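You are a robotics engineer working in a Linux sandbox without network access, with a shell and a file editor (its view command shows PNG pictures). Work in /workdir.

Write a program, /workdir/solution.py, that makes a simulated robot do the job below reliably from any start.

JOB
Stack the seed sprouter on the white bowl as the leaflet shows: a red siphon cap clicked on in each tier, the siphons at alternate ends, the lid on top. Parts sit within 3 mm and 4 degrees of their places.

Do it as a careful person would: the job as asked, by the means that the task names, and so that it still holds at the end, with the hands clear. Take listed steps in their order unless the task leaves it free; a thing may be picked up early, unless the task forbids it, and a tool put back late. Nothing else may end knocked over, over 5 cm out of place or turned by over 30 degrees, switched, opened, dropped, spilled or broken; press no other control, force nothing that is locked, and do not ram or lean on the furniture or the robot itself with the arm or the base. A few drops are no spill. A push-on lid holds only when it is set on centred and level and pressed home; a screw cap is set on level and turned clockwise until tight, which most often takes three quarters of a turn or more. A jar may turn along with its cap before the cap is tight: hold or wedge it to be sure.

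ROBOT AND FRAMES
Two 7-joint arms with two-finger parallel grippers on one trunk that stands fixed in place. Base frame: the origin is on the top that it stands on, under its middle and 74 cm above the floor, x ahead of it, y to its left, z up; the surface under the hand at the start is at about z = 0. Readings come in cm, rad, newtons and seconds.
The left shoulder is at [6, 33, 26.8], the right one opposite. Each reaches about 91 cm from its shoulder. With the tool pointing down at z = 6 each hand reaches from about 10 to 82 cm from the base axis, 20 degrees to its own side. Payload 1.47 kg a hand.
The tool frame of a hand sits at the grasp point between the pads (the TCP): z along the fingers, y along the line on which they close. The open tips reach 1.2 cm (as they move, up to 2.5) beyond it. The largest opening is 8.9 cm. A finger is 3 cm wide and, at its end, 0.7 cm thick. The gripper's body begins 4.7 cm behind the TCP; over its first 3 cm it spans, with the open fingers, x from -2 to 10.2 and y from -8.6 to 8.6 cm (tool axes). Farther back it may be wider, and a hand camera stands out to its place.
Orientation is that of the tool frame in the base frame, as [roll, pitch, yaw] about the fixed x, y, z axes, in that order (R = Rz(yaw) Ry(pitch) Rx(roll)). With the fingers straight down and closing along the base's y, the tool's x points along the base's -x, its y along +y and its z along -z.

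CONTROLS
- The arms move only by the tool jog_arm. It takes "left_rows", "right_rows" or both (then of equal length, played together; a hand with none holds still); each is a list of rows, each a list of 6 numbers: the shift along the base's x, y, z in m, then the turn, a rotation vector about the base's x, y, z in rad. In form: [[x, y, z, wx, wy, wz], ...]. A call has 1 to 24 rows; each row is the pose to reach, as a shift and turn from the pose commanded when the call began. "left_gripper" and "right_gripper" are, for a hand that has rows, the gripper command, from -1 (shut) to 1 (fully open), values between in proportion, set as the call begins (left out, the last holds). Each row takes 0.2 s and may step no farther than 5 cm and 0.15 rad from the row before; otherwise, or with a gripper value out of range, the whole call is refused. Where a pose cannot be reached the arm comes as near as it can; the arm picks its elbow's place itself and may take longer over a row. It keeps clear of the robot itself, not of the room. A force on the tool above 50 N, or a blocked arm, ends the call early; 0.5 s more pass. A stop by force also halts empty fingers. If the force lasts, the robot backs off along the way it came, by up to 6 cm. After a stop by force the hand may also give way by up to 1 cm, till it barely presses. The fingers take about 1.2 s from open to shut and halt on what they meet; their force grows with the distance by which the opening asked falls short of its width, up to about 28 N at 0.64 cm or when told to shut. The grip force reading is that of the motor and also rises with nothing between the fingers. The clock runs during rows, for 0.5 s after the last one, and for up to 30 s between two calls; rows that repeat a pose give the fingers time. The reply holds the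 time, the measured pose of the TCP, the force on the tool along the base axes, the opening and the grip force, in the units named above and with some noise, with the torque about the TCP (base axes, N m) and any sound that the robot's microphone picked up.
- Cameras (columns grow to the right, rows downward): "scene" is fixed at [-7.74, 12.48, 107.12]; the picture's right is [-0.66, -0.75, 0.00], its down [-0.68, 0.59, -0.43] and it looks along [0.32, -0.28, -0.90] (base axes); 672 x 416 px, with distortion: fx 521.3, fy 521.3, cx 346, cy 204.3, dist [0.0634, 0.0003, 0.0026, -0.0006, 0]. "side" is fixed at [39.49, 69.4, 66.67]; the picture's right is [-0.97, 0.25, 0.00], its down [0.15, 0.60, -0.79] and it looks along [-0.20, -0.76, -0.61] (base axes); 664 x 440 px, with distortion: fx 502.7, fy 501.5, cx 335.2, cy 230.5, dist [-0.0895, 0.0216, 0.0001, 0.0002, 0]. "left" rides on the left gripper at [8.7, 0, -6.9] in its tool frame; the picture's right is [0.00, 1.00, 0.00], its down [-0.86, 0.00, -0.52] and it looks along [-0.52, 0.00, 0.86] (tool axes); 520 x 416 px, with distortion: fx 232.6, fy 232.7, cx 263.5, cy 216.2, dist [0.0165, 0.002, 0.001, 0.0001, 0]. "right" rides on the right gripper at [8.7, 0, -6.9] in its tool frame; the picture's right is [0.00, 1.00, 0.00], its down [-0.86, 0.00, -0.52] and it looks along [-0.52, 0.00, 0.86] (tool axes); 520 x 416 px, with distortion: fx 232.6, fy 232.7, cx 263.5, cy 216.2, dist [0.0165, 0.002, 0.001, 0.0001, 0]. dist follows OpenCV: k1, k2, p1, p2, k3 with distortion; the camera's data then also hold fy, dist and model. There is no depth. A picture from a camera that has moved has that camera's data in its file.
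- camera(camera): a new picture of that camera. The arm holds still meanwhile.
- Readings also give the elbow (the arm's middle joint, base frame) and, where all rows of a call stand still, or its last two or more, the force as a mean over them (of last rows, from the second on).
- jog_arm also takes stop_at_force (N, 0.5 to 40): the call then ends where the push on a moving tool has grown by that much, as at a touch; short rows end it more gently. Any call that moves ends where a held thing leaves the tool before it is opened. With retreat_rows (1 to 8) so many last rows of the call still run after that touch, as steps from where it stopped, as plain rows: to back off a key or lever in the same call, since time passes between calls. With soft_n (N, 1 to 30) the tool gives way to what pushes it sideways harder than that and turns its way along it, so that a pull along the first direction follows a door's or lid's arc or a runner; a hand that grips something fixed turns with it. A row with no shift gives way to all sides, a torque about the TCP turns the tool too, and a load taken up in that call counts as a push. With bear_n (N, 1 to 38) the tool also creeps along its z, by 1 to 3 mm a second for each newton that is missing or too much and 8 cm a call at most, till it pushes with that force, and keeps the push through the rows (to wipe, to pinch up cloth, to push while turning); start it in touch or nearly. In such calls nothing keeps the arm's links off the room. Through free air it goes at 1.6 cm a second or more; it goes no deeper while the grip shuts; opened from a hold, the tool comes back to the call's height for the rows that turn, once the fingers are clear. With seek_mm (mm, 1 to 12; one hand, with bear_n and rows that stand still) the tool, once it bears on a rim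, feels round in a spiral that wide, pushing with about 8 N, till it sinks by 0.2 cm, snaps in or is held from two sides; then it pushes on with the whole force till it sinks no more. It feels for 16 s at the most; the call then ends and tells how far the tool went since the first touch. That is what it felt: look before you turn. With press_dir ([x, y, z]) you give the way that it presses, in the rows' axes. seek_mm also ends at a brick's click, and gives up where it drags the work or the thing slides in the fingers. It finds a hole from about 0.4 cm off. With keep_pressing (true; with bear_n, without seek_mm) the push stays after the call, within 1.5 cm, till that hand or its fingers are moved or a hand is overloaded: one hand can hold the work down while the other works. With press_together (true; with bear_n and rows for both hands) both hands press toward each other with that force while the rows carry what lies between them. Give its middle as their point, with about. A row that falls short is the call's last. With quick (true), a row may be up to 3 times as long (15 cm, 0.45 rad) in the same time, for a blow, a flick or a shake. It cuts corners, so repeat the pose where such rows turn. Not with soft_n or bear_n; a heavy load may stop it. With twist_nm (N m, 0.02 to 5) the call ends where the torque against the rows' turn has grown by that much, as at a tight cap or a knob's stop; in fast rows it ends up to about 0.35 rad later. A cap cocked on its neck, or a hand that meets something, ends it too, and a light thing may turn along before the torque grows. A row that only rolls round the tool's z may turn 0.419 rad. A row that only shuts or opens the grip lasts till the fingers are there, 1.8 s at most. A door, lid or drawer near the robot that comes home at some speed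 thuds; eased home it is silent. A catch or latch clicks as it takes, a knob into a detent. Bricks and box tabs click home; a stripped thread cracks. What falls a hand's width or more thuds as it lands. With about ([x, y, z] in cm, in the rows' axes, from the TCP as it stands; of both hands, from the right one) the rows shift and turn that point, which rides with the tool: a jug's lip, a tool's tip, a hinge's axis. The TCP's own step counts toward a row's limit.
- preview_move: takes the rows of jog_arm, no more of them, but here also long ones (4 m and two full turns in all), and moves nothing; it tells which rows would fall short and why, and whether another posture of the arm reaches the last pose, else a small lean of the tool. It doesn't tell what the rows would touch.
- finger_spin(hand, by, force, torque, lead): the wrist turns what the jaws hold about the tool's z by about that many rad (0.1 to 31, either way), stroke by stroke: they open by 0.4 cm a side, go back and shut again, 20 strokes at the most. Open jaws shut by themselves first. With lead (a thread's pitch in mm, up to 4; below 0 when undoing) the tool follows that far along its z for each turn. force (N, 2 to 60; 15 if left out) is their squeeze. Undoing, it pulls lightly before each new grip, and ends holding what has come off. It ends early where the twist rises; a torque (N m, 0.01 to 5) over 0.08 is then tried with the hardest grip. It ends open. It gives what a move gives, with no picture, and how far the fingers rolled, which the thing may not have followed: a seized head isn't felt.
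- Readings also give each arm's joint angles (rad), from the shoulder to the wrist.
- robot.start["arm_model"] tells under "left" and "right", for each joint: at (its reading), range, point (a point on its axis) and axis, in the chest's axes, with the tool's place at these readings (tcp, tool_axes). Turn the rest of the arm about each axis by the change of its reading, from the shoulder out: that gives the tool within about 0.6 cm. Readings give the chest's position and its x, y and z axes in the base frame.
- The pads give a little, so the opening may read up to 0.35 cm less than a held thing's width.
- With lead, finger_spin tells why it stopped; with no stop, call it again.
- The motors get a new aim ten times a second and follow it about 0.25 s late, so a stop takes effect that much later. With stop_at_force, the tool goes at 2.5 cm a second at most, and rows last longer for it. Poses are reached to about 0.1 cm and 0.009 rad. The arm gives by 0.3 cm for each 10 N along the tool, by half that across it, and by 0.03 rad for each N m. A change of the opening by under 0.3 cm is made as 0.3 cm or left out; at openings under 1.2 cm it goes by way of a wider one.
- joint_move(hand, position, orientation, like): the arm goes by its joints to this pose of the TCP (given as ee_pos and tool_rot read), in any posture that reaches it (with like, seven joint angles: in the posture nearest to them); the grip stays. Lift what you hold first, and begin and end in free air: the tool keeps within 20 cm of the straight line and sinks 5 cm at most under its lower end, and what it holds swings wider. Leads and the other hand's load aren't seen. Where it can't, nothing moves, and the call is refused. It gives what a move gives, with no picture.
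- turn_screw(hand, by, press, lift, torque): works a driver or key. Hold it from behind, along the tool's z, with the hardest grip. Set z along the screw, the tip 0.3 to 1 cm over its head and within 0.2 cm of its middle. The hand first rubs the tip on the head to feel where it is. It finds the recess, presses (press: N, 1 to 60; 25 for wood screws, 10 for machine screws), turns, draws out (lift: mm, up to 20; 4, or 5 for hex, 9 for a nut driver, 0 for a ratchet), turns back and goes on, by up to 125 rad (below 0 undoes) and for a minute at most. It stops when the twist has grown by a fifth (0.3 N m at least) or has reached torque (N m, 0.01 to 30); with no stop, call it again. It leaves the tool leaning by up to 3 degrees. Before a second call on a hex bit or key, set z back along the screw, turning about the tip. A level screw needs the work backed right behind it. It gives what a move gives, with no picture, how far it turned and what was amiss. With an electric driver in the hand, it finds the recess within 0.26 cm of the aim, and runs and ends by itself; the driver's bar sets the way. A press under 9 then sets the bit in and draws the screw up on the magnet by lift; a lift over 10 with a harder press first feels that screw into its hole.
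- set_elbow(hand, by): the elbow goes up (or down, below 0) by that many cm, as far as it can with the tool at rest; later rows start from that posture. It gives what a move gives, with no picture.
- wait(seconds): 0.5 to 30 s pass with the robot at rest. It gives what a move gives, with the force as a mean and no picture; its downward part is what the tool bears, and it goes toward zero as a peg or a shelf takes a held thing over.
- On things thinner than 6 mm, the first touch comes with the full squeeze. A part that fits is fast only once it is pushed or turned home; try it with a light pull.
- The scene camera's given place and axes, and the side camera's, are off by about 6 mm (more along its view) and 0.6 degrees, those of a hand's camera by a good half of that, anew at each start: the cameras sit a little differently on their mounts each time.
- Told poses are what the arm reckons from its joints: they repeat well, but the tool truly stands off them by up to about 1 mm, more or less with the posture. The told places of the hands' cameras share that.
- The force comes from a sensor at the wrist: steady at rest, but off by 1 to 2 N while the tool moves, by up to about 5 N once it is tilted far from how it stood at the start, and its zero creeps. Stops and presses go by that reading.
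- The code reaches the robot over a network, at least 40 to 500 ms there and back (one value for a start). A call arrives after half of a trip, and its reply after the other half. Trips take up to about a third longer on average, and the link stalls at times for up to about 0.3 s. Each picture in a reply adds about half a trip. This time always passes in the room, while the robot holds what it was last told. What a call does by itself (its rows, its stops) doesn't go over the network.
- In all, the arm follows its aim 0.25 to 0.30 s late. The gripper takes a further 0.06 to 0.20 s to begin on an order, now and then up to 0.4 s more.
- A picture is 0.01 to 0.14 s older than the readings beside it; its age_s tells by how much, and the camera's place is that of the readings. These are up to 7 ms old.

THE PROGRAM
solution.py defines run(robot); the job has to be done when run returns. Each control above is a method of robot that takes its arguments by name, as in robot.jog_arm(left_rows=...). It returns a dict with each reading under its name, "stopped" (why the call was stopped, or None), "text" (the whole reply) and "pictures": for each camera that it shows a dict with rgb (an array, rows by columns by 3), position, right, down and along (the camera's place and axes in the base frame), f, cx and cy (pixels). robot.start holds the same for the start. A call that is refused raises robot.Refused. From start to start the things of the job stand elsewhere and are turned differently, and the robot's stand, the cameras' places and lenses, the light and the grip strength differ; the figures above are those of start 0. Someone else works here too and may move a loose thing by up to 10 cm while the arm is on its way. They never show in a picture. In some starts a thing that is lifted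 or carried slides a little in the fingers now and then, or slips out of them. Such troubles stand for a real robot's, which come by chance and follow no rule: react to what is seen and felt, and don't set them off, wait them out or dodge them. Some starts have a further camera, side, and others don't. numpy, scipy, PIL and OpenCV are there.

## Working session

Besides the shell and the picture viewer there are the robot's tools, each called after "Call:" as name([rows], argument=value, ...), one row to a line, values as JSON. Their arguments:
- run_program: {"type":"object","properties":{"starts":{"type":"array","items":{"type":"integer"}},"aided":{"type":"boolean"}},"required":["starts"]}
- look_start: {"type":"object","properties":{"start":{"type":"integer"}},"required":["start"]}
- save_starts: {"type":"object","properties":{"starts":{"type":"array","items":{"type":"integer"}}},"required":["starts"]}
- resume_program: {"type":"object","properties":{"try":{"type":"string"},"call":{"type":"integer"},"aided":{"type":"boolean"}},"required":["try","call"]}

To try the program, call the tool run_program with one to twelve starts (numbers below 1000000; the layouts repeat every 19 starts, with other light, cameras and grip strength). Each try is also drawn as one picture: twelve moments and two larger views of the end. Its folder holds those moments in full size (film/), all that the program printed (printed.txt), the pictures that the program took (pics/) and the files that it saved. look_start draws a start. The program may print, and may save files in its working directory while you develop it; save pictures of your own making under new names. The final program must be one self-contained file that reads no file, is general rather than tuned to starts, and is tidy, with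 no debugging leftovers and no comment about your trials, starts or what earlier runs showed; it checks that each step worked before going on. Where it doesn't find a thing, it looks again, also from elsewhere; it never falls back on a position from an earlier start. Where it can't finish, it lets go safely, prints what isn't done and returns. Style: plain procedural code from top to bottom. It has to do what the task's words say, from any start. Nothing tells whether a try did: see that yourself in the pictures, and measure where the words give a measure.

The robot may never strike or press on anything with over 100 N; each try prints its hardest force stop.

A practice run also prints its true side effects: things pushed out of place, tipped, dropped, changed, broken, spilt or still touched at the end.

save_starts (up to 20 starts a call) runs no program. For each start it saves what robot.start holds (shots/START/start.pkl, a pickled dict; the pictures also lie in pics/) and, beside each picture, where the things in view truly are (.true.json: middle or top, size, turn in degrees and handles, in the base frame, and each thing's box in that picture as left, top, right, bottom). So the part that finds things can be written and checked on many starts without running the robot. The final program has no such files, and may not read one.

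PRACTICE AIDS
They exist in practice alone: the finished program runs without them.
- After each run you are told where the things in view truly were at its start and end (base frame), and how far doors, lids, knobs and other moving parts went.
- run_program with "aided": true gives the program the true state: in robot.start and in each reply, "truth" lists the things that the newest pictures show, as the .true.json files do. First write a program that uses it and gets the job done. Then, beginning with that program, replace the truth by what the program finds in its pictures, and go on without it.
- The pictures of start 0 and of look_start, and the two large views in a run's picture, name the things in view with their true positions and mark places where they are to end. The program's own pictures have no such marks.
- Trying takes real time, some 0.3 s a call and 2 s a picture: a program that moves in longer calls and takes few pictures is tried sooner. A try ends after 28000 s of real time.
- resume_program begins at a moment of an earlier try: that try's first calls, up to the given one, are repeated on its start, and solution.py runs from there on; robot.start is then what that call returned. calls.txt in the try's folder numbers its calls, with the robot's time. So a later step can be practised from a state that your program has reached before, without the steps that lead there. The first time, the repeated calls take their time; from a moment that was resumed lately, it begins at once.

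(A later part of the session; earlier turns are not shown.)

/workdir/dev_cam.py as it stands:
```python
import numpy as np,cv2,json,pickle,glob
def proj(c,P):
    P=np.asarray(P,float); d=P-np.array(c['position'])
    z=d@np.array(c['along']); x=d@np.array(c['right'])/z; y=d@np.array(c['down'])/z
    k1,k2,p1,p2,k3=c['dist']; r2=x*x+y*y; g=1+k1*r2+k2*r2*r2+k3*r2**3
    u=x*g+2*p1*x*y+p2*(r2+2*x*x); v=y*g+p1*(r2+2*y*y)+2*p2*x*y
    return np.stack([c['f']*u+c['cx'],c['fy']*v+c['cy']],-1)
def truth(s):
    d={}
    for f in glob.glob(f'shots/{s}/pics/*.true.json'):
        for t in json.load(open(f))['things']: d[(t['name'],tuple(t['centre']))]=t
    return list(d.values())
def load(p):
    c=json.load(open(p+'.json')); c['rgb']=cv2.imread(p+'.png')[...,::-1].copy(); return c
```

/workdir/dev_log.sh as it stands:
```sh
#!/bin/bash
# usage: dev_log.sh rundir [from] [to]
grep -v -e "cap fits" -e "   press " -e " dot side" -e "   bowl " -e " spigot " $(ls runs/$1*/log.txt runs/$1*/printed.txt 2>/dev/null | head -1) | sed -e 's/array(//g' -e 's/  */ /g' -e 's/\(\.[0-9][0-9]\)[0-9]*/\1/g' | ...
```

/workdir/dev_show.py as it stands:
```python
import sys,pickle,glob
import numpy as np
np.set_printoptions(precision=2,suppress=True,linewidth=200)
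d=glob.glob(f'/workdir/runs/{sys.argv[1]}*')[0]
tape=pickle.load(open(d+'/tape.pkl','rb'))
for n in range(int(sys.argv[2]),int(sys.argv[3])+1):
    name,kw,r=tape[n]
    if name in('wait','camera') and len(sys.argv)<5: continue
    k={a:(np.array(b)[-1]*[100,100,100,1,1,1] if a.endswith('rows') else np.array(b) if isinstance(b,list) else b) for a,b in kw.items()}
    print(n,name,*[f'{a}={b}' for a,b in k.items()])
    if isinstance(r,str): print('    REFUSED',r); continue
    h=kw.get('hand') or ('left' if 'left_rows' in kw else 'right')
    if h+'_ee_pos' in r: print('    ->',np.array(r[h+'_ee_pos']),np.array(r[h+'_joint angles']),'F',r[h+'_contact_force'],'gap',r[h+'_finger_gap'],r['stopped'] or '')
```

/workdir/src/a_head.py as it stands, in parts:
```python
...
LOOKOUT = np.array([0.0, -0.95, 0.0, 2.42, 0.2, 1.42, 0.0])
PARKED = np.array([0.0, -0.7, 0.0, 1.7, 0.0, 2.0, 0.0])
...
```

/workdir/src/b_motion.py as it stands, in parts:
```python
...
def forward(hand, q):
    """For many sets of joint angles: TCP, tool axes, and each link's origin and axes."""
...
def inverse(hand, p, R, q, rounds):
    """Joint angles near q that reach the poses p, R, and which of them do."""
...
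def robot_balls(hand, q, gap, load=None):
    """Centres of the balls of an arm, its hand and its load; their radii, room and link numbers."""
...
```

```bash
cd /workdir && W=220 ./dev_log.sh 019_start8 0 70; python dev_show.py 019_start8 50 58;  W=220 ./dev_log.sh 019_start11 0 70; python dev_show.py 019_start11 49 56
```

```text
[0 0s] STEP get_ready 0 level 0
[7 11s] leaflet 0.88 [41.5 12.5 0. ] -2.0
[7 11s] survey ('lid', [ 30. , -23.3, 1.8]), 0.95) ('tier', [26.8, 27.9, 4.9]), 0.87) ('tier', [30.4, 47.1, 4.9]), 0.69) ('tier', [30. , -5.7, 4.9]), 0.66) ('tier', [ 30.4, -22.9, 4.9]), 0.52) ('tier', [27.2, 12.3, 4.9])
[26 43s] mount right [ 0.16 0.25 -0.24] [-0.02 0.01 0.03] bias 0.33 [0.12 0.11 0.05 0.1 0.12 0.15] [26.48 11.22 4.82] arm 0.06
[52 87s] mount left [-0.18 0.04 0.1 ] [-0.03 0.2 0.01] bias 0.03 [0.12 0.11 0.06 0.05 0.1 0.11] [26.42 11.23 4.79] arm 0.02
[52 87s] dot -4.0
[52 87s] STEP stack_tier 0 level 0
[55 94s] STOPPED joint_move stopped (right hand): the arm was blocked; the commanded pose is now the measured one
[55 94s] LEANT the right forearm leant on something, up to 30 N
[60 104s] tier [30.08 -7.11 4.88] 0.1 tilt 0.23 shift [ 0.08 -1.41 -0.02] found 1.0 0.03 ERR [ 0.09 -0.01 -0.02] yaw 0 tilt 0
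[60 104s] grip ('right', 0.33, [2. , 4.86, 0.45]), [ 0.95, -0.12, -0. , 2.54, -0.01, 0.72, 0.95]))
[64 110s] tier [30.07 -7.11 4.9 ] 0.03 tilt 0.26 shift [-0.01 -0.01 0.02] found 0.99 0.03 ERR [ 0.07 -0.01 0. ] yaw 0 tilt 0
[66 117s] lowered [ 0.03 -0.02 -0.01] [-0.1 0. 0.2] False
[67 119s] shut 0.29 [-0.1 0. 0.3] [1.97 4.86 0.43]
50 joint_move hand=left position=[30.33 11.44 13.45] like=[ 0.51  0.01  0.02  2.31  0.3   1.29 -2.71] orientation=[-3.14 -0.54 -3.09]
    -> [30.33 11.41 13.42] [ 0.61  0.01 -0.08  2.32  0.3   1.29 -2.71] F [0.3, 0.2, 0.0] gap 8.87 
53 joint_move hand=left position=[31.98 28.38 37.7 ] like=[ 0.   -0.95  0.    2.42  0.2   1.42  0.  ] orientation=[ 2.94 -0.25  0.03]
    -> [31.98 28.41 37.69] [ 0.01 -0.95 -0.    2.42  0.2   1.42  0.  ] F [-0.2, 0.1, 0.1] gap 8.87 
54 joint_move hand=left position=[26.78 33.   54.24] like=[ 0.  -0.7  0.   1.7  0.   2.   0. ] orientation=[ 3.14 -0.14  0.  ]
    -> [26.74 33.04 54.23] [-0.01 -0.7   0.    1.7   0.01  2.   -0.01] F [0.2, 0.0, 0.8] gap 8.87 
55 joint_move hand=right position=[ 27.68 -38.91  55.56] like=[ 0.09 -0.72  0.32  1.96 -0.79  1.97  0.82] orientation=[ 2.43 -0.7  -0.53]
    -> [ 26.65 -38.34  52.55] [ 0.33 -0.67  0.09  1.85 -0.62  2.11  0.66] F [-0.1, 0.3, -0.1] gap 8.87 stopped (right hand): the arm was blocked; the commanded pose is now the measured one
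56 joint_move hand=right position=[ 26.65 -38.38  56.53] like=[ 0.31 -0.59  0.11  1.68 -0.65  2.19  0.6 ] orientation=[ 2.6  -0.32 -0.45]
    -> [ 26.61 -38.38  56.6 ] [ 0.34 -0.59  0.1   1.68 -0.65  2.2   0.6 ] F [0.2, 0.2, -0.1] gap 8.87 
57 joint_move hand=right position=[ 39.31 -16.65  36.19] like=[ 0.81 -0.23  0.01  1.98 -0.55  1.67  1.58] orientation=[ 2.84 -0.55 -0.65]
    -> [ 39.26 -16.63  36.2 ] [ 0.77 -0.23  0.05  1.97 -0.54  1.67  1.57] F [0.1, 0.1, 0.3] gap 8.87 
58 joint_move hand=right position=[28.07 -2.36 12.54] like=[ 1.25  0.09 -0.06  2.26 -0.45  1.18  2.49] orientation=[-3.14 -0.54 -1.05]
    -> [28.11 -2.37 12.56] [ 1.22  0.09 -0.04  2.26 -0.45  1.18  2.48] F [-0.1, 0.2, -0.1] gap 8.87 
[0 0s] STEP get_ready 0 level 0
[8 13s] leaflet 0.87 [40. 21.5 0. ] 0.0
[8 13s] survey ('lid', [ 31.6, -24.9, 1.8]), 0.96) ('tier', [27.2, 26.3, 4.9]), 0.91) ('tier', [27.6, 44.3, 4.9]), 0.67) ('tier', [30.4, -6.5, 4.9]), 0.65) ('tier', [ 31.6, -24.1, 4.9]), 0.51) ('tier', [26.4, 11.5, 4.9])
[27 37s] mount right [ 0.12 -0.17 0. ] [0.26 0.02 0.06] bias 0.16 [0.07 0.07 0.06 0.11 0.11 0.09] [25.59 9.73 4.8 ] arm 0.03
[50 71s] mount left [-0.35 0.26 -0.37] [-0.03 -0.02 0.03] bias 0.14 [0.09 0.17 0.08 0.06 0.14 0.11] [25.6 9.76 4.79] arm 0.03
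[50 71s] dot -4.0
[50 71s] STEP stack_tier 0 level 0
[53 77s] STOPPED joint_move stopped (right hand): the arm was blocked; the commanded pose is now the measured one
[53 77s] LEANT the right forearm leant on something, up to 29 N
[58 85s] tier [31.09 -7.68 4.89] -0.74 tilt 0.07 shift [ 0.69 -1.18 -0.01] found 1.0 0.03 ERR [-0.01 0.02 -0.01] yaw 0 tilt 0
[58 85s] grip ('left', 0.99, [2. , 4.86, 0.45]), [ 1. , 0.03, -0. , 2.37, -0. , 0.74, 0.99]))
[66 97s] tier [31.14 -7.66 4.79] -0.77 tilt 0.22 shift [ 0.05 0.02 -0.1 ] found 1.0 0.03 ERR [ 0.05 0.03 -0.11] yaw 0 tilt 0
[68 104s] lowered [-0.01 0.04 -0.03] [ 0.8 -0.2 0. ] False
[69 105s] shut 0.27 [ 0.1 -0.2 -0.1] [2.01 4.86 0.39]
51 joint_move hand=left position=[31.98 28.38 37.7 ] like=[ 0.   -0.95  0.    2.42  0.2   1.42  0.  ] orientation=[ 2.94 -0.25  0.03]
    -> [31.94 28.42 37.71] [ 0.   -0.95 -0.    2.42  0.2   1.42 -0.  ] F [0.8, -0.1, -0.1] gap 8.89 
52 joint_move hand=left position=[26.78 33.   54.24] like=[ 0.  -0.7  0.   1.7  0.   2.   0. ] orientation=[ 3.14 -0.14  0.  ]
    -> [26.77 33.04 54.2 ] [-0.02 -0.7   0.    1.7   0.01  2.   -0.01] F [0.5, -0.1, -0.5] gap 8.89 
53 joint_move hand=right position=[ 27.64 -39.01  55.52] like=[ 0.08 -0.72  0.32  1.96 -0.79  1.97  0.82] orientation=[ 2.43 -0.7  -0.54]
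    -> [ 26.71 -38.36  52.42] [ 0.33 -0.67  0.09  1.86 -0.61  2.1   0.65] F [0.0, -0.1, 0.1] gap 8.89 stopped (right hand): the arm was blocked; the commanded pose is now the measured one
54 joint_move hand=right position=[ 26.69 -38.34  56.41] like=[ 0.31 -0.59  0.11  1.68 -0.64  2.18  0.59] orientation=[ 2.6  -0.32 -0.45]
    -> [ 26.77 -38.34  56.44] [ 0.33 -0.58  0.1   1.68 -0.65  2.19  0.6 ] F [-0.3, -0.3, 0.0] gap 8.89 
55 joint_move hand=right position=[ 39.42 -17.12  36.07] like=[ 0.79 -0.24  0.02  1.99 -0.55  1.66  1.57] orientation=[ 2.84 -0.55 -0.65]
    -> [ 39.44 -17.06  36.02] [ 0.77 -0.24  0.04  1.99 -0.55  1.66  1.57] F [-0.3, -0.1, -0.4] gap 8.89 
56 joint_move hand=right position=[28.47 -3.16 12.54] like=[ 1.23  0.08 -0.06  2.28 -0.46  1.17  2.48] orientation=[-3.14 -0.54 -1.05]
    -> [28.42 -3.16 12.52] [ 1.07  0.08  0.1   2.28 -0.48  1.18  2.49] F [-0.1, 0.0, -0.2] gap 8.89 
```

```bash
cd /workdir && cat dev_tape.py dev_env.py && ls runs/019_start15/pics | sed -n 55,75p && grep survey runs/019_start8/log.txt | head -1 | rev | cut -c1-60 | rev;  grep survey runs/019_start11/log.txt | head -1 | rev | cut -c1-60 | rev; python dev_show.py 019_start8 1 30 | cut -c1-200
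```

```text
from dev_env import *
import re,os
def logname(d): return 'log.txt' if os.path.exists(d+'/log.txt') else 'printed.txt'
def load_run(d):
    d=glob.glob(f'/workdir/runs/{d}*')[0]
    tape=pickle.load(open(d+'/tape.pkl','rb'))
    pngs=[f for f in sorted(glob.glob(d+'/pics/*.png'),key=lambda f:int(os.path.basename(f).split('_')[0])) if not os.path.basename(f).startswith('000_')]
    k=0; shots={}; read={}
    for n,(name,kw,r) in enumerate(tape):
        if isinstance(r,str): continue
        if name!='camera': read={**read,**r}
        else:
            shots[n]=dict(file=pngs[k],cam=kw['camera'],shot=r['pictures'][kw['camera']],read=read,truth=r.get('truth')); k+=1
    mounts={'left':np.zeros(6),'right':np.zeros(6)}
    for l in open(d+'/'+logname(d if 'd' in dir() else run['dir'])):
        m=re.search(r'mount (\w+) \[(.*?)\] \[(.*?)\]',l)
        if m: mounts[m[1]]=np.r_[[float(x) for x in m[2].split()],np.radians([float(x) for x in m[3].split()])]
    run=dict(dir=d,tape=tape,shots=shots,mounts=mounts,wood={})
    for h in HANDS:
        get_view(run,min(n for n in shots if shots[n]['cam']==h))
    return run
def get_view(run,n):
    s=run['shots'][n]; state.update(read=dict(s['read']),mount=run['mounts'],wood=run['wood'])
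    rgb=cv2.imread(s['file'])[...,::-1]
    assert int(rgb.astype(np.int64).sum())==s['shot']['rgb'],(n,s['file'])
    v=read_picture(s['cam'],{**s['shot'],'rgb':rgb}); v['rgb']=rgb; v['truth']=[true_thing(t) for t in s['truth'] or []]
    return v
def draw(v,items=(),edges=None,S=2,gain=1.0,mask=True):
    im=cv2.resize(np.clip(v['rgb'][...,::-1]*gain,0,255).astype(np.uint8),None,fx=S,fy=S,interpolation=cv2.INTER_CUBIC)
    P=lambda px:np.round(((px+0.5)*S-0.5)*16).astype(np.int32)
    if mask:
        cs,_=cv2.findContours(cv2.resize(v['free'],None,fx=S,fy=S,interpolation=cv2.INTER_NEAREST).astype(np.uint8),cv2.RETR_LIST,cv2.CHAIN_APPROX_SIMPLE); cv2.drawContours(im,cs,-1,(255,128,0),1)
    for it,col in zip(items,[(0,255,255),(255,0,255),(255,255,0),(0,0,255)]*3):
        c=corners(it['kind']); n=32 if it['kind']=='cap' else 28
        for ring in c.reshape(-1,n,3):
            ring=np.vstack([np.linspace(a,b,6) for a,b in zip(ring,np.roll(ring,-1,0))])
            for q in P(project(v,placed(it,ring)))[::2]: cv2.circle(im,tuple(int(x) for x in q),8,col,-1,cv2.LINE_AA,4)
    if edges is not None:
        for q in P(edges[1]): cv2.circle(im,tuple(int(x) for x in q),24,(0,0,255),-1,cv2.LINE_AA,4)
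    return im
def near(v,kind,p):
    return min([t for t in v['truth'] if t['kind']==kind],key=lambda t:np.linalg.norm(t['p']-p))
def recal(run):
    txt=open(run['dir']+'/'+logname(d if 'd' in dir() else run['dir'])).read()
    for end,hand in [(int(m[1]),m[2]) for m in re.finditer(r'\[(\d+) \d+s\]\s+mount (\w+)',txt)]:
        sight=[]
        for n in [n for n in sorted(run['shots']) if n<=end and run['shots'][n]['cam']==hand][-6:]:
            v=get_view(run,n); b=[t for t in v['truth'] if t['kind']=='bowl'][0]
            sight.append((v,fit([v],b,(2,2,1,.02,.02,.2),rim_only=True)['edges'][0]))
        fit_mount(hand,b,sight)
    return run
def lines(run,pat):
    return [(int(m[1]),m[0]) for m in re.finditer(r'^\[(\d+) \d+s\]\s+'+pat+'.*$',open(run['dir']+'/'+logname(d if 'd' in dir() else run['dir'])).read(),re.M)]
import sys,pickle,time,glob,json
import numpy as np
from dev_cam import truth
np.set_printoptions(precision=2,suppress=True,linewidth=200,legacy="1.25")
def log(*a): print(*a)
def off_truth(i): return ''
for f in sorted(glob.glob('/workdir/src/[a-z]_*.py')): exec(compile(open(f).read(),f,'exec'))
def true_thing(t):
    c=np.array(t['centre'],float); R=turn('z',t['yaw']); n=t['name']
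    if n=='drip bowl': return thing('bowl',c+UP*2.4,R)
    if n=='sprouting tier': return thing('tier',c+UP*2,R)
    if n=='sprouter lid': return thing('lid',c-UP*0.55,R)
    if n=='siphon cap': return thing('cap',c,R@turn('y',t['tilt']))
    if 'leaflet' in n:
        R=turn('z',t['yaw']+90); return thing('leaflet',c*[1,1,0]-R[:,0]*9.65,R)
    return thing(n,c,R)
def set_truth(ts):
    T=[true_thing(t) for t in ts]; g=lambda k:[t for t in T if t['kind']==k]
    b=g('siphon board')[0]['p']
    state.update(bowl=g('bowl')[0],level=0,tiers=g('tier'),caps=g('cap'),lid=g('lid')[0],leaflet=g('leaflet')[0],front=b[0]+37.3,side=b[1]-35,load={'left':None,'right':None})
def setup(s):
    st=pickle.load(open(f'/workdir/shots/{s}/start.pkl','rb')); state['read']=dict(st); set_truth(truth(s)); return st
120_right.json
120_right.png
145_right.json
145_right.png
148_right.json
148_right.png
153_right.json
153_right.png
162_right.json
162_right.png
169_right.json
169_right.png
182_right.json
182_right.png
202_right.json
202_right.png
207_left.json
207_left.png
217_right.json
217_right.png
231_right.json
1 joint_move hand=right position=[39.98 -5.54 18.99] like=[ 0.12 -0.05  0.53  2.2   0.1   1.02 -1.  ] orientation=[-3.08 -0.03  1.6 ]
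    -> [40.03 -5.5  18.95] [ 0.32 -0.04  0.33  2.2   0.08  1.02 -0.99] F [0.3, 0.3, 0.4] gap 8.87 
2 joint_move hand=right position=[ 31.98 -28.38  37.7 ] like=[ 0.   -0.95  0.    2.42  0.2   1.42  0.  ] orientation=[-2.94 -0.25 -0.03]
    -> [ 31.89 -28.38  37.73] [ 0.01 -0.95 -0.    2.42  0.2   1.42  0.  ] F [-0.2, 0.4, 0.0] gap 8.87 
3 joint_move hand=left position=[31.98 28.38 37.7 ] like=[ 0.   -0.95  0.    2.42  0.2   1.42  0.  ] orientation=[ 2.94 -0.25  0.03]
    -> [31.98 28.39 37.73] [ 0.01 -0.95 -0.01  2.42  0.19  1.42  0.01] F [-0.1, 0.1, 0.4] gap 8.87 
8 joint_move hand=left position=[26.78 33.   54.24] like=[ 0.  -0.7  0.   1.7  0.   2.   0. ] orientation=[ 3.14 -0.14  0.  ]
    -> [26.75 33.02 54.25] [-0.01 -0.7   0.    1.7   0.    2.   -0.  ] F [0.1, 0.0, 0.5] gap 8.87 
9 joint_move hand=right position=[30.13 12.11 11.44] like=[ 0.46  0.69  0.62  1.56 -0.01  1.4  -2.36] orientation=[ 3.14 -0.54 -2.88]
    -> [30.09 12.15 11.43] [ 0.47  0.69  0.61  1.55 -0.    1.41 -2.37] F [0.1, 0.2, 0.0] gap 8.87 
12 joint_move hand=right position=[22.28  7.76 15.85] like=[ 1.21 -0.13  0.02  2.45 -0.2   0.63 -2.45] orientation=[ 3.14  0.23 -2.46]
    -> [22.23  7.77 15.88] [ 1.19 -0.13  0.04  2.45 -0.19  0.63 -2.45] F [0.3, 0.4, 0.3] gap 8.87 
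15 joint_move hand=right position=[34.76  2.98 18.44] like=[ 0.72 -0.22  0.2   2.61  0.62  0.26 -0.77] orientation=[-3.14 -0.54  1.14]
    -> [34.74  2.97 18.43] [ 0.74 -0.22  0.18  2.61  0.6   0.26 -0.75] F [-0.2, 0.1, 0.1] gap 8.87 
18 joint_move hand=right position=[14.8  12.21 18.44] like=[ 1.55 -0.22 -0.2   2.61 -0.62  0.26  0.77] orientation=[ 3.14 -0.54  1.14]
    -> [14.77 12.22 18.44] [ 1.48 -0.22 -0.13  2.61 -0.58  0.26  0.74] F [0.0, 0.3, 0.1] gap 8.87 
21 joint_move hand=right position=[29.52 15.39 15.85] like=[1.09 0.47 0.01 1.59 0.03 1.31 0.15] orientation=[-3.14  0.23  0.94]
    -> [29.53 15.48 15.81] [1.07 0.47 0.04 1.58 0.02 1.31 0.15] F [0.1, 0.3, 0.1] gap 8.87 
24 joint_move hand=right position=[24.76 14.59 13.44] like=[ 1.41  0.58 -0.09  1.53 -0.28  1.48  2.55] orientation=[-3.14 -0.54 -1.13]
    -> [24.73 14.64 13.45] [ 1.42  0.58 -0.09  1.53 -0.28  1.48  2.56] F [-0.2, 0.0, 0.1] gap 8.87 
27 joint_move hand=right position=[34.06 -8.07 11.51] like=[ 1.27  0.22 -0.52  2.12  0.02  1.27  1.97] orientation=[ 2.77 -0.26 -1.2 ]
    -> [34.07 -8.06 11.51] [ 1.23  0.22 -0.48  2.12  0.01  1.27  1.98] F [0.2, 0.2, 0.2] gap 8.87 
28 joint_move hand=right position=[ 20.12 -16.44  19.24] like=[ 0.51 -0.37  0.38  2.48  0.04  1.55  1.26] orientation=[ 2.59  0.06 -0.46]
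    -> [ 20.14 -16.38  19.24] [ 0.5  -0.37  0.4   2.48  0.04  1.55  1.26] F [0.0, 0.2, 0.1] gap 8.87 
29 joint_move hand=right position=[ 32.96 -28.04  28.81] like=[-0.21 -0.89  0.19  2.6   0.33  1.31  0.96] orientation=[-2.94  0.07 -1.1 ]
    -> [ 33.05 -28.02  28.82] [-0.21 -0.89  0.19  2.59  0.33  1.31  0.96] F [-0.4, 0.4, -0.2] gap 8.87 
30 joint_move hand=right position=[ 31.61 -35.35  42.25] like=[-0.33 -1.05  0.49  2.4  -0.3   1.41  1.11] orientation=[ 3.07 -0.78 -1.07]
    -> [ 31.66 -35.32  42.31] [-0.33 -1.05  0.49  2.4  -0.3   1.41  1.11] F [-0.2, 0.3, -0.5] gap 8.87 bash: rev: command not found
bash: rev: command not found
bash: rev: command not found
bash: rev: command not found
```

View /workdir/runs/019_start8/film.png

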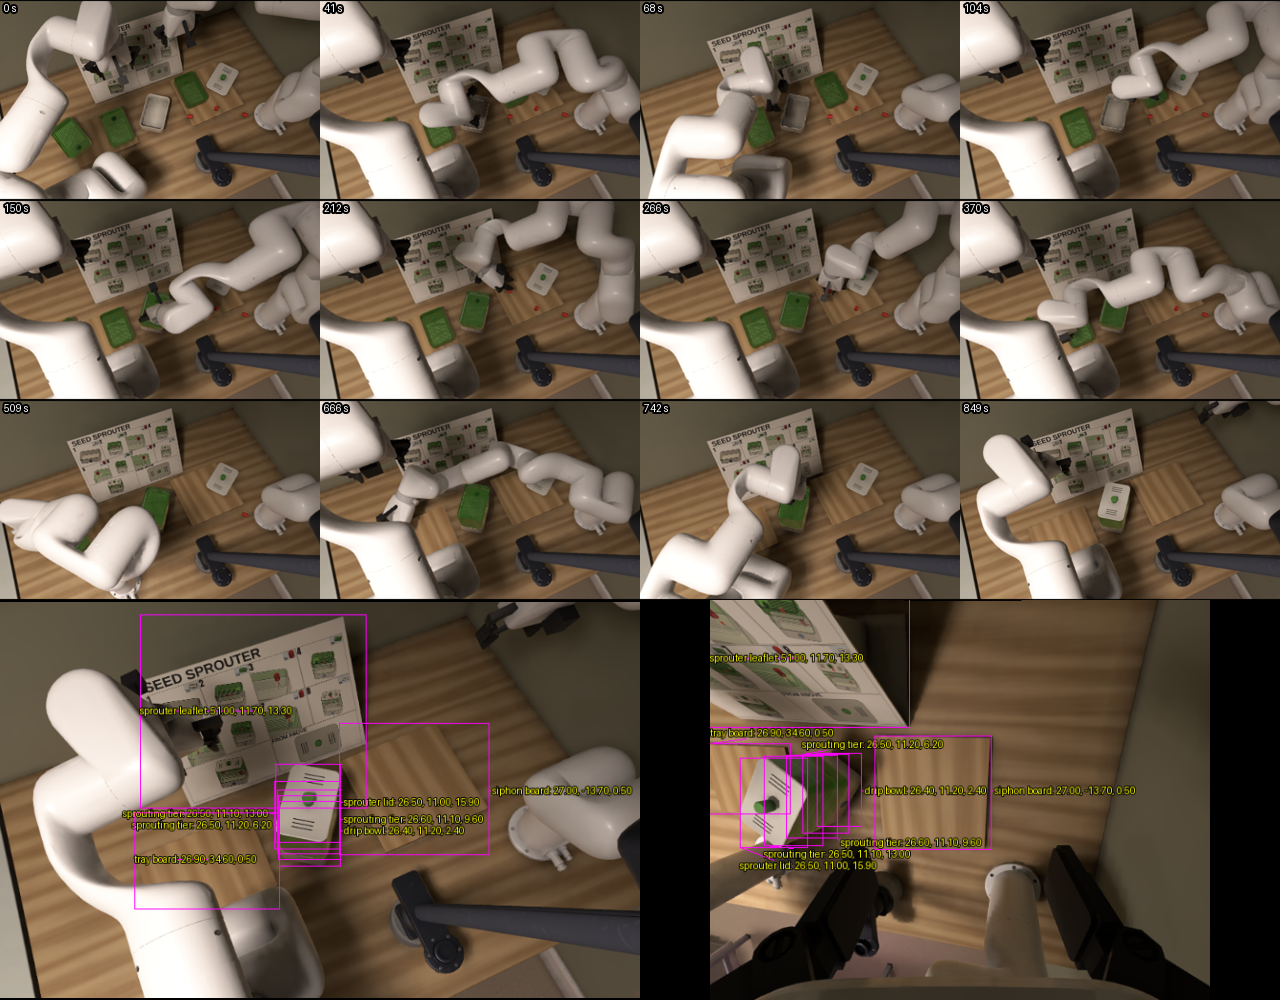

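```bash
cd /workdir && for s in 8 11 10 15 23 2 38 12; do grep survey runs/019_start$s/log.txt | head -1 | awk '{print $(NF-1), $NF}'; done; cat > /tmp/a.py <<'E'
import sys; sys.path.insert(0,'/workdir')
from dev_env import *
for q in ([0.33,-0.67,0.09,1.85,-0.62,2.11,0.66],[0.34,-0.59,0.1,1.68,-0.65,2.2,0.6],[0.09,-0.72,0.32,1.96,-0.79,1.97,0.82],PARKED,LOOKOUT):
    c,r,room,l=robot_balls('right',np.array(q),8.9)
    c=c[0]; print(q)
    for k in np.argsort(c[:,1]-r)[:5]: print('   ',k,l[k],c[k],r[k],'ymin',round(c[k,1]-r[k],2))
    k=np.argmax(c[:,2]+r); print('   top',l[k],c[k],c[k,2]+r[k])
E
python /tmp/a.py; python dev_show.py 019_start8 30 36 | cut -c1-200; python - <<'E'
import pickle
t=pickle.load(open('/workdir/runs/019_start8/tape.pkl','rb'))
print(t[55][2]['text'])
E
```

```text
-47.5 67.0
-47.5 65.0
-52.5 65.0
-53.5 65.0
-53.5 66.0
-61.5 55.0
-63.5 66.0
-57.5 61.0
[0.33, -0.67, 0.09, 1.85, -0.62, 2.11, 0.66]
    13 3 [ -4.57 -44.02  53.43] 4.8 ymin -48.82
    14 3 [ -0.89 -41.85  63.53] 4.8 ymin -46.65
    12 2 [ -9.05 -37.39  50.5 ] 7.5 ymin -44.89
    55 7 [ 25.03 -42.89  54.77] 0.36 ymin -43.25
    54 7 [ 24.39 -42.57  54.52] 0.36 ymin -42.93
   top 4 [ 19.27 -30.52  77.21] 81.21297325605651
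[0.34, -0.59, 0.1, 1.68, -0.65, 2.2, 0.6]
    13 3 [ -2.38 -43.32  54.47] 4.8 ymin -48.12
    14 3 [  0.41 -41.43  64.9 ] 4.8 ymin -46.23
    12 2 [ -7.18 -36.87  51.67] 7.5 ymin -44.37
    55 7 [ 24.96 -42.58  58.41] 0.36 ymin -42.94
    54 7 [ 24.31 -42.27  58.18] 0.36 ymin -42.63
   top 4 [ 18.92 -30.01  80.73] 84.73162841475913
[0.09, -0.72, 0.32, 1.96, -0.79, 1.97, 0.82]
    13 3 [ -7.25 -39.69  53.67] 4.8 ymin -44.49
    55 7 [ 24.96 -42.06  58.18] 0.36 ymin -42.42
    54 7 [ 24.46 -41.77  57.7 ] 0.36 ymin -42.13
    53 7 [ 23.93 -41.46  57.19] 0.36 ymin -41.82
    60 7 [ 24.44 -41.01  58.96] 0.66 ymin -41.67
   top 4 [ 17.65 -23.45  75.07] 79.07055294772573
[ 0.  -0.7  0.   1.7  0.   2.   0. ]
    13 3 [ -8.86 -40.5   52.59] 4.8 ymin -45.3
    14 3 [ -6.53 -40.5   63.3 ] 4.8 ymin -45.3
    20 4 [ 15.77 -40.    77.62] 4.0 ymin -44.0
    19 4 [ 11.57 -40.    74.92] 3.4 ymin -43.4
    50 7 [ 26.09 -40.29  59.09] 1.4 ymin -41.69
   top 5 [ 22.87 -33.    81.66] 86.2612626047347
[ 0.   -0.95  0.    2.42  0.2   1.42  0.  ]
    13 3 [-14.78 -40.5   48.11] 4.8 ymin -45.3
    14 3 [ -7.85 -40.5   56.6 ] 4.8 ymin -45.3
    20 4 [ 18.66 -39.86  57.89] 4.0 ymin -43.86
    19 4 [ 13.68 -39.86  57.38] 3.4 ymin -43.26
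    12 2 [-15.57 -32.5   45.3 ] 7.5 ymin -40.0
   top 5 [ 25.14 -33.82  63.99] 68.58692376836332
30 joint_move hand=right position=[ 31.61 -35.35  42.25] like=[-0.33 -1.05  0.49  2.4  -0.3   1.41  1.11] orientation=[ 3.07 -0.78 -1.07]
    -> [ 31.66 -35.32  42.31] [-0.33 -1.05  0.49  2.4  -0.3   1.41  1.11] F [-0.2, 0.3, -0.5] gap 8.87 
31 joint_move hand=right position=[ 37.31 -39.71  39.02] like=[-0.42 -0.59  0.29  2.13 -0.13  1.51  0.84] orientation=[ 2.99 -0.27 -0.99]
    -> [ 37.27 -39.61  39.04] [-0.4  -0.59  0.29  2.13 -0.14  1.51  0.85] F [0.1, 0.1, -0.1] gap 8.87 
32 joint_move hand=right position=[ 31.98 -28.38  37.7 ] like=[ 0.   -0.95  0.    2.42  0.2   1.42  0.  ] orientation=[-2.94 -0.25 -0.03]
    -> [ 31.99 -28.34  37.74] [ 0.01 -0.95 -0.    2.42  0.2   1.42  0.01] F [-0.2, 0.2, 0.0] gap 8.87 
33 joint_move hand=right position=[ 26.78 -33.    54.24] like=[ 0.  -0.7  0.   1.7  0.   2.   0. ] orientation=[ 3.14 -0.14  0.  ]
    -> [ 26.72 -33.03  54.28] [-0.01 -0.7   0.    1.7   0.    2.   -0.01] F [-0.1, 0.3, -0.2] gap 8.87 
34 joint_move hand=left position=[27.87 18.65 41.28] like=[ 0.7  -0.99  0.08  2.37 -0.22  1.42  1.31] orientation=[ 2.88 -0.36  0.61]
    -> [27.86 18.6  41.26] [ 0.65 -0.99  0.1   2.37 -0.19  1.42  1.28] F [0.0, 0.1, -0.1] gap 8.87 
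35 joint_move hand=left position=[26.02  7.39 11.45] like=[ 1.14  0.05 -0.03  2.33 -0.31  1.24  2.73] orientation=[ 3.14 -0.54  1.45]
    -> [26.04  7.36 11.45] [ 1.06  0.05  0.04  2.33 -0.31  1.24  2.73] F [0.4, 0.5, 0.4] gap 8.87 
clock: 95.9
left_ee_pos: [26.73, 33.03, 54.22]
left_tool_rot: [3.141, -0.141, -0.004]
left_contact_force: [0.3, -0.2, 0.1]
left_ft_torque: [0.04, 0.06, 0.01]
left_finger_gap: 8.87
left_grasp_force: 0.0
left_joint angles: [-0.01, -0.702, 0.002, 1.702, 0.003, 2.0, -0.01]
left_elbow: [-8.89, 32.81, 52.61]
right_ee_pos: [26.65, -38.34, 52.55]
right_tool_rot: [2.599, -0.323, -0.456]
right_contact_force: [-0.1, 0.3, -0.1]
right_ft_torque: [0.0, -0.03, 0.02]
right_finger_gap: 8.87
right_grasp_force: 0.1
right_joint angles: [0.33, -0.668, 0.093, 1.855, -0.616, 2.108, 0.661]
right_elbow: [-7.5, -37.09, 53.01]
the right forearm leant on something, up to 30 N
chest position: [-0.02, -0.02, 26.8]
chest axes: [[1.0, 0.0, 0.0], [0.0, 1.0, 0.0], [0.0, 0.0, 1.0]]
stops so far: 1
stopped (right hand): the arm was blocked; the commanded pose is now the measured one
```

```bash
cd /workdir && cat > dev_like.py <<'E'
from dev_env import *
rows=[]
for f in sorted(glob.glob('runs/*/tape.pkl')):
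    t=pickle.load(open(f,'rb')); last={}
    for n,(name,kw,r) in enumerate(t):
        if isinstance(r,str):
            if name=='joint_move': print('refused',f,n,r[:150])
            continue
        if name=='joint_move' and 'like' in kw:
            h=kw['hand']; q=np.array(r[h+'_joint angles']); l=np.array(kw['like'])
            a=robot_balls(h,q,8.9)[0][0]; b=robot_balls(h,l,8.9)[0][0]
            rows.append((np.linalg.norm(a-b,axis=1).max(),f[5:-9],n,h,np.array(last[h+'_joint angles']),l,q,bool(r['stopped'])))
        if name!='camera': last=r
d=np.array([r[0] for r in rows]); print(len(d),np.percentile(d,[50,90,95,99,99.5]))
for r in sorted(rows,key=lambda r:-r[0])[:40]: print(round(r[0],1),*r[1:])
E
python dev_like.py
```

```text
refused runs/014_start5/tape.pkl 389 it found no way there; nothing moved
refused runs/014_start5/tape.pkl 412 it found no way there; nothing moved
refused runs/014_start5/tape.pkl 435 it found no way there; nothing moved
refused runs/014_start5/tape.pkl 458 it found no way there; nothing moved
refused runs/014_start5/tape.pkl 481 it found no way there; nothing moved
refused runs/014_start5/tape.pkl 504 it found no way there; nothing moved
refused runs/014_start5/tape.pkl 527 it found no way there; nothing moved
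refused runs/014_start5/tape.pkl 550 it found no way there; nothing moved
refused runs/014_start5/tape.pkl 573 it found no way there; nothing moved
refused runs/014_start5/tape.pkl 596 it found no way there; nothing moved
refused runs/014_start5/tape.pkl 619 it found no way there; nothing moved
refused runs/015_start38/tape.pkl 92 it found no way there; nothing moved
refused runs/015_start38/tape.pkl 111 it found no way there; nothing moved
refused runs/015_start38/tape.pkl 131 it found no way there; nothing moved
refused runs/015_start38/tape.pkl 166 it found no way there; nothing moved
refused runs/015_start38/tape.pkl 197 it found no way there; nothing moved
refused runs/015_start38/tape.pkl 217 it found no way there; nothing moved
refused runs/015_start38/tape.pkl 242 it found no way there; nothing moved
refused runs/015_start38/tape.pkl 268 it found no way there; nothing moved
refused runs/015_start38/tape.pkl 294 it found no way there; nothing moved
refused runs/015_start38/tape.pkl 461 it found no way there; nothing moved
refused runs/015_start38/tape.pkl 554 it found no way there; nothing moved
refused runs/015_start38/tape.pkl 669 it found no way there; nothing moved
refused runs/015_start38/tape.pkl 698 it found no way there; nothing moved
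refused runs/015_start38/tape.pkl 727 it found no way there; nothing moved
refused runs/015_start38/tape.pkl 754 it found no way there; nothing moved
refused runs/015_start38/tape.pkl 778 it found no way there; nothing moved
refused runs/015_start38/tape.pkl 802 it found no way there; nothing moved
refused runs/015_start38/tape.pkl 832 it found no way there; nothing moved
refused runs/015_start38/tape.pkl 860 it found no way there; nothing moved
refused runs/015_start38/tape.pkl 886 it found no way there; nothing moved
refused runs/015_start38/tape.pkl 909 it found no way there; nothing moved
refused runs/015_start38/tape.pkl 914 it found no way there; nothing moved
refused runs/015_start38/tape.pkl 943 it found no way there; nothing moved
refused runs/015_start38/tape.pkl 969 it found no way there; nothing moved
refused runs/015_start5/tape.pkl 459 it found no way there; nothing moved
refused runs/017_start10/tape.pkl 299 it found no way there; nothing moved
refused runs/017_start10/tape.pkl 301 it found no way there; nothing moved
refused runs/018_start10/tape.pkl 10 it found no way there; nothing moved
refused runs/018_start10/tape.pkl 12 it found no way there; nothing moved
refused runs/018_start10/tape.pkl 21 it found no way there; nothing moved
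refused runs/018_start10/tape.pkl 23 it found no way there; nothing moved
refused runs/018_start38/tape.pkl 8 it found no way there; nothing moved
refused runs/018_start38/tape.pkl 10 it found no way there; nothing moved
refused runs/018_start38/tape.pkl 19 it found no way there; nothing moved
refused runs/018_start38/tape.pkl 21 it found no way there; nothing moved
3974 [0.24 0.62 0.84 1.63 1.84]
21.8 016_start5 38 right [ 0.22 -1.41 -0.5   3.17 -0.49  1.39  0.25] [-0.09 -0.81  0.    3.02  0.    0.94 -1.66] [ 0.22 -1.41 -0.5   3.17 -0.5   1.38  0.23] True
18.3 017_start38 117 left [-0.01 -0.7   0.01  1.7   0.01  2.   -0.01] [0.59 0.03 0.   1.51 0.   1.53 0.59] [ 0.35 -0.31  0.    1.64  0.    1.71  0.4 ] True
7.4 019_start11 53 right [-0.01 -0.7   0.    1.7   0.01  2.   -0.01] [ 0.08 -0.72  0.32  1.96 -0.79  1.97  0.82] [ 0.33 -0.67  0.09  1.86 -0.61  2.1   0.65] True
7.3 019_start8 55 right [-0.01 -0.7   0.    1.7   0.    2.   -0.01] [ 0.09 -0.72  0.32  1.96 -0.79  1.97  0.82] [ 0.33 -0.67  0.09  1.85 -0.62  2.11  0.66] True
5.7 017_start10 306 right [ 1.46 -0.56  0.41  3.02 -0.88  1.14  2.61] [ 2.22 -0.71  0.1   2.98 -0.35  1.26  2.46] [ 2.06 -0.66  0.14  2.99 -0.52  1.25  2.53] True
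5.7 019_start11 488 right [ 0.63  0.05  0.16  1.86 -0.18  0.98  0.62] [ 0.14 -1.05  0.64  2.32 -0.31  1.34  0.51] [ 0.33 -0.94  0.57  2.31 -0.46  1.41  0.66] False
2.7 019_start10 554 right [ 1.06 -0.16  0.07  2.25  0.01  1.04  0.9 ] [ 1.5   0.01 -0.02  2.06 -0.5   1.35  2.19] [ 1.14  0.01  0.34  2.06 -0.51  1.35  2.19] False
2.4 019_start2 480 right [ 1.13 -0.09  0.05  2.17 -0.42  1.43  2.37] [ 0.26 -0.01 -0.07  2.51 -0.71  0.89  2.29] [ 0.58 -0.   -0.39  2.51 -0.71  0.89  2.29] False
2.4 017_start2 595 left [ 0.6  -0.14 -0.04  2.61 -0.01  0.67 -2.05] [ 0.14 -0.02  0.05  2.47  0.63  0.99 -2.34] [ 0.46 -0.01 -0.27  2.47  0.62  0.99 -2.33] False
2.4 017_start10 307 right [ 2.06 -0.66  0.14  2.99 -0.52  1.25  2.53] [ 2.68 -0.75 -0.39  2.95 -0.6   1.41  2.71] [ 2.58 -0.73 -0.28  2.96 -0.56  1.37  2.65] False
2.4 019_start38 2 left [ 0.54  0.21  0.22  1.57 -0.04  1.37 -2.38] [ 0.66 -0.03 -0.31  2.15  0.19  1.2  -1.45] [ 0.34 -0.03  0.01  2.15  0.2   1.19 -1.45] False
2.1 017_start2 569 left [ 0.56 -0.14  0.01  2.61  0.    0.67 -2.06] [ 0.14 -0.02  0.05  2.47  0.63  0.98 -2.34] [ 0.42 -0.02 -0.23  2.47  0.62  0.98 -2.33] False
2.1 018_start10 25 left [ 1.3  -0.9   0.02  2.74 -1.58  1.52 -2.5 ] [ 1.43 -0.97  0.03  2.87 -1.64  2.04 -2.75] [ 1.35 -0.99  0.07  2.87 -1.62  1.97 -2.76] False
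2.1 018_start38 23 left [ 1.3  -0.9   0.02  2.75 -1.58  1.54 -2.51] [ 1.43 -0.97  0.03  2.87 -1.64  2.04 -2.75] [ 1.35 -0.99  0.07  2.87 -1.62  1.98 -2.75] False
2.1 019_start10 522 right [ 1.1  -0.02  0.09  2.1   0.    1.06  2.54] [ 1.5   0.01 -0.02  2.07 -0.5   1.34  2.19] [ 1.23  0.01  0.25  2.07 -0.5   1.34  2.19] False
2.1 019_start2 289 left [ 0.58 -0.14 -0.02  2.61 -0.    0.66 -1.8 ] [ 1.01 -0.01 -0.04  2.15 -0.    1.01 -0.82] [ 0.74 -0.01  0.23  2.15  0.    1.   -0.82] False
2.0 019_start8 198 right [ 0.74  0.22  0.1   2.03  0.58  1.09 -2.1 ] [ 0.8  -0.03 -0.38  2.47  0.62  1.   -1.25] [ 0.54 -0.02 -0.12  2.47  0.63  1.   -1.26] False
2.0 015_start38 395 left [ 1.19  0.04  0.1   2.27 -0.01  0.83  1.43] [ 1.57 -0.01 -0.04  2.32 -0.7   0.93  1.99] [ 1.31 -0.01  0.22  2.33 -0.7   0.93  1.99] False
2.0 015_start38 398 left [ 1.31 -0.01  0.22  2.33 -0.7   0.93  1.99] [ 1.57 -0.01 -0.04  2.33 -0.7   0.93  1.99] [ 1.31 -0.01  0.22  2.33 -0.7   0.93  1.99] False
1.8 017_start2 2046 left [-0.01 -0.7   0.01  1.7   0.01  2.   -0.01] [-1.17 -0.89 -0.05  2.74  0.38  1.64 -2.28] [-1.09 -0.89 -0.11  2.74  0.35  1.62 -2.24] False
1.8 015_start23 66 right [ 0.37 -0.14  0.06  2.57  0.01  0.7   0.41] [ 0.92 -0.    0.02  2.35  0.01  0.79 -1.04] [ 0.68 -0.    0.26  2.35  0.01  0.79 -1.03] False
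1.8 017_start38 666 left [-0.18 -0.33 -0.    2.25  0.39  1.58 -2.31] [-1.17 -0.89 -0.05  2.74  0.38  1.64 -2.28] [-1.1  -0.9  -0.11  2.75  0.35  1.62 -2.24] False
1.8 017_start23 908 left [-0.01 -0.7   0.    1.7   0.    2.   -0.01] [-1.17 -0.89 -0.05  2.74  0.38  1.64 -2.28] [-1.1  -0.9  -0.11  2.75  0.35  1.62 -2.24] False
1.8 017_start38 505 left [-0.18 -0.33 -0.    2.25  0.39  1.58 -2.31] [-1.17 -0.89 -0.05  2.74  0.38  1.64 -2.28] [-1.1  -0.9  -0.11  2.75  0.35  1.62 -2.24] False
1.8 017_start2 903 left [-0.01 -0.7   0.    1.7   0.    2.    0.  ] [-1.17 -0.89 -0.05  2.74  0.38  1.64 -2.28] [-1.1  -0.9  -0.11  2.75  0.35  1.62 -2.24] False
1.8 017_start2 1485 left [-0.72  0.07  0.09  1.96  0.43  1.46 -2.32] [ 0.52  0.06  0.03  1.98  0.48  1.4  -2.22] [ 0.28  0.06  0.27  1.99  0.47  1.39 -2.21] False
1.8 015_start23 344 right [ 0.61  0.01  0.23  2.26  0.03  0.86 -1.15] [ 0.88 -0.01  0.02  2.15  0.    1.01 -1.07] [ 0.64 -0.01  0.26  2.15  0.01  1.   -1.08] False
1.8 017_start38 827 left [-0.18 -0.33  0.    2.25  0.39  1.57 -2.3 ] [-1.17 -0.89 -0.05  2.74  0.38  1.64 -2.28] [-1.1  -0.9  -0.11  2.74  0.35  1.62 -2.24] False
1.8 017_start23 2049 left [-0.   -0.7   0.    1.7   0.01  2.   -0.  ] [-1.17 -0.89 -0.05  2.74  0.38  1.64 -2.28] [-1.1  -0.9  -0.11  2.75  0.35  1.62 -2.24] False
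1.8 015_start23 328 right [ 0.46 -0.04  0.07  2.51  0.    0.67  0.28] [ 0.88 -0.01  0.02  2.15  0.    1.01 -1.08] [ 0.65 -0.01  0.25  2.14  0.01  1.01 -1.08] False
1.8 017_start2 1501 left [ 0.64 -0.03 -0.22  1.49 -0.04  1.26  0.29] [ 0.16  0.01 -0.17  1.68  0.04  1.8  -0.12] [ 0.4   0.01 -0.41  1.69  0.04  1.8  -0.12] False
1.8 017_start2 2068 left [ 0.64 -0.02 -0.21  1.47 -0.04  1.28  0.3 ] [ 0.16  0.01 -0.17  1.69  0.03  1.8  -0.12] [ 0.4   0.01 -0.4   1.69  0.03  1.8  -0.11] False
1.8 017_start10 318 left [-0.02 -0.7   0.01  1.7   0.01  2.   -0.01] [-1.17 -0.89 -0.05  2.74  0.38  1.64 -2.28] [-1.1  -0.9  -0.11  2.75  0.35  1.62 -2.24] False
1.8 017_start10 639 left [-0.01 -0.7   0.    1.7   0.01  2.   -0.01] [-1.17 -0.89 -0.05  2.74  0.38  1.64 -2.28] [-1.1  -0.9  -0.11  2.74  0.35  1.62 -2.24] False
1.8 017_start2 1479 left [ 0.  -0.7 -0.   1.7 -0.   2.   0. ] [-1.17 -0.89 -0.05  2.74  0.38  1.64 -2.28] [-1.1  -0.9  -0.11  2.75  0.35  1.62 -2.24] False
1.7 017_start23 1483 left [-0.  -0.7  0.   1.7  0.   2.  -0. ] [-1.17 -0.89 -0.05  2.74  0.38  1.64 -2.28] [-1.1  -0.9  -0.11  2.75  0.35  1.62 -2.24] False
1.7 015_start20 183 right [ 0.74 -0.07  0.23  2.5   0.04  0.61 -0.14] [ 0.96 -0.03  0.    2.28  0.    0.9  -0.05] [ 0.73 -0.03  0.23  2.28  0.01  0.9  -0.06] False
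1.6 019_start11 209 right [ 0.51  0.32  0.9   1.83 -0.09  1.7  -0.08] [ 0.83 -0.05  0.01  1.73 -0.81  1.86  0.57] [ 0.61 -0.06  0.22  1.74 -0.81  1.84  0.57] False
1.6 015_start20 413 left [ 1.    0.04  0.2   2.02 -0.42  1.45  2.38] [ 1.21  0.03 -0.02  2.03 -0.42  1.45  2.38] [ 1.    0.03  0.2   2.03 -0.42  1.45  2.38] False
1.6 015_start20 410 left [ 0.93 -0.22  0.    2.36  0.    1.    1.89] [ 1.21  0.04 -0.02  2.03 -0.42  1.45  2.37] [ 1.    0.04  0.2   2.02 -0.42  1.45  2.38] False
```

```bash
cd /workdir && cat > /tmp/a.py <<'E'
import sys; sys.path.insert(0,'/workdir')
from dev_env import *
l=np.array([0.09,-0.72,0.32,1.96,-0.79,1.97,0.82])
p,R=forward('right',l)[:2]
for d in np.arange(-0.5,0.8,0.1):
    q,g=inverse('right',p,R,(l+np.array([d,0,-d,0,0,0,0]))[None],50)
    c,r,_,li=robot_balls('right',q,8.9)
    print(q[0],g,(c[0,:,1]-r).min().round(1), (np.array([0.33,-0.668,0.093,1.855,-0.616,2.108,0.661])-PARKED)/(q[0]-PARKED))
E
python /tmp/a.py; python dev_show.py 019_start11 484 490 | cut -c1-200; python - <<'E'
import pickle
t=pickle.load(open('/workdir/runs/019_start11/tape.pkl','rb'))
print(t[488][2]['text']); print(t[487][2]['clock'])
t=pickle.load(open('/workdir/runs/019_start8/tape.pkl','rb'))
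print([t[k][2]['clock'] for k in range(52,59) if 'clock' in t[k][2]])
E
sed -n 53,60p runs/019_start8/calls.txt | cut -c1-250
```

```text
[-0.2  -0.8   0.42  1.98 -0.67  1.83  0.69] [ True] -42.4 [-1.65 -0.31  0.22  0.55  0.91 -0.65  0.96]
[-0.17 -0.79  0.41  1.98 -0.69  1.85  0.71] [ True] -42.4 [-1.97 -0.34  0.23  0.55  0.89 -0.72  0.94]
[-0.12 -0.78  0.4   1.98 -0.71  1.87  0.73] [ True] -42.4 [-2.76 -0.41  0.23  0.56  0.87 -0.84  0.91]
[-0.06 -0.76  0.38  1.97 -0.73  1.9   0.76] [ True] -42.4 [-5.64 -0.54  0.25  0.57  0.84 -1.08  0.87]
[ 0.01 -0.74  0.35  1.97 -0.76  1.93  0.79] [ True] -43.2 [27.17 -0.81  0.27  0.58  0.81 -1.63  0.84]
[ 0.09 -0.72  0.32  1.96 -0.79  1.97  0.82] [ True] -44.5 [ 3.67 -1.6   0.29  0.6   0.78 -3.6   0.81]
[ 0.17 -0.7   0.29  1.95 -0.82  2.01  0.85] [ True] -45.7 [  1.91 -19.56   0.32   0.61   0.75  12.5    0.77]
[ 0.26 -0.69  0.25  1.95 -0.85  2.05  0.89] [ True] -46.9 [1.27 2.14 0.37 0.63 0.73 2.22 0.75]
[ 0.35 -0.67  0.21  1.94 -0.87  2.09  0.92] [ True] -48.1 [0.95 1.09 0.44 0.64 0.71 1.21 0.72]
[ 0.43 -0.66  0.17  1.93 -0.9   2.13  0.95] [ True] -49.1 [0.76 0.78 0.54 0.66 0.69 0.84 0.7 ]
[ 0.52 -0.65  0.13  1.93 -0.92  2.17  0.98] [ True] -50.0 [0.63 0.63 0.69 0.68 0.67 0.64 0.68]
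[ 0.6  -0.64  0.1   1.92 -0.94  2.21  1.  ] [ True] -50.8 [0.55 0.56 0.97 0.7  0.65 0.53 0.66]
[ 0.68 -0.64  0.06  1.92 -0.96  2.24  1.03] [ True] -51.5 [0.49 0.51 1.52 0.71 0.64 0.45 0.64]
484 jog_arm right_rows=[0. 0. 0. 0. 0. 0.] right_gripper=1.0
    -> [21.87  9.64 22.92] [ 1.37 -0.1   0.07  2.23 -0.63  1.03  1.78] F [0.3, 0.2, -0.2] gap 8.89 
487 joint_move hand=right position=[46.89  4.06 29.82] like=[ 0.63  0.05  0.16  1.86 -0.18  0.98  0.61] orientation=[-3.13 -0.29  0.25]
    -> [46.88  4.15 29.8 ] [ 0.63  0.05  0.16  1.86 -0.18  0.98  0.62] F [0.1, 0.1, -0.1] gap 8.89 
488 joint_move hand=right position=[ 29.32 -16.87  45.37] like=[ 0.14 -1.05  0.64  2.32 -0.31  1.34  0.51] orientation=[ 2.43 -0.69  0.38]
    -> [ 29.29 -16.87  45.43] [ 0.33 -0.94  0.57  2.31 -0.46  1.41  0.66] F [0.0, 0.3, -0.4] gap 8.89 
489 joint_move hand=right position=[ 31.98 -28.38  37.7 ] like=[ 0.   -0.95  0.    2.42  0.2   1.42  0.  ] orientation=[-2.94 -0.25 -0.03]
    -> [ 32.01 -28.37  37.75] [ 0.01 -0.95 -0.    2.42  0.2   1.42  0.  ] F [0.2, 0.1, 0.2] gap 8.89 
490 joint_move hand=left position=[31.98 28.38 37.7 ] like=[ 0.   -0.95  0.    2.42  0.2   1.42  0.  ] orientation=[ 2.94 -0.25  0.03]
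    -> [31.97 28.35 37.73] [ 0.01 -0.95 -0.01  2.42  0.19  1.42  0.01] F [0.1, -0.2, -0.3] gap 8.89 
clock: 699.8
left_ee_pos: [26.73, 32.99, 54.28]
left_tool_rot: [3.14, -0.143, 0.002]
left_contact_force: [0.2, -0.5, -0.2]
left_ft_torque: [0.06, 0.01, 0.0]
left_finger_gap: 8.89
left_grasp_force: 0.0
left_joint angles: [-0.012, -0.702, 0.003, 1.7, 0.005, 2.0, -0.005]
left_elbow: [-8.91, 32.79, 52.6]
right_ee_pos: [29.29, -16.87, 45.43]
right_tool_rot: [2.433, -0.698, 0.377]
right_contact_force: [0.0, 0.3, -0.4]
right_ft_torque: [-0.08, -0.08, -0.03]
right_finger_gap: 8.89
right_grasp_force: 0.1
right_joint angles: [0.332, -0.939, 0.569, 2.307, -0.463, 1.412, 0.661]
right_elbow: [-14.8, -37.21, 47.69]
chest position: [0.0, 0.0, 26.8]
chest axes: [[1.0, -0.0001, 0.0], [0.0001, 1.0, 0.0], [0.0, 0.0, 1.0]]
stops so far: 1
697.9
[92.0, 93.9, 95.9, 97.3, 99.6, 102.4]
53 92.0 s joint_move
54 93.9 s joint_move
55 95.9 s joint_move
56 97.3 s joint_move
57 99.6 s joint_move
58 102.4 s joint_move
59 103.8 s wait
60 104.0 s camera
```

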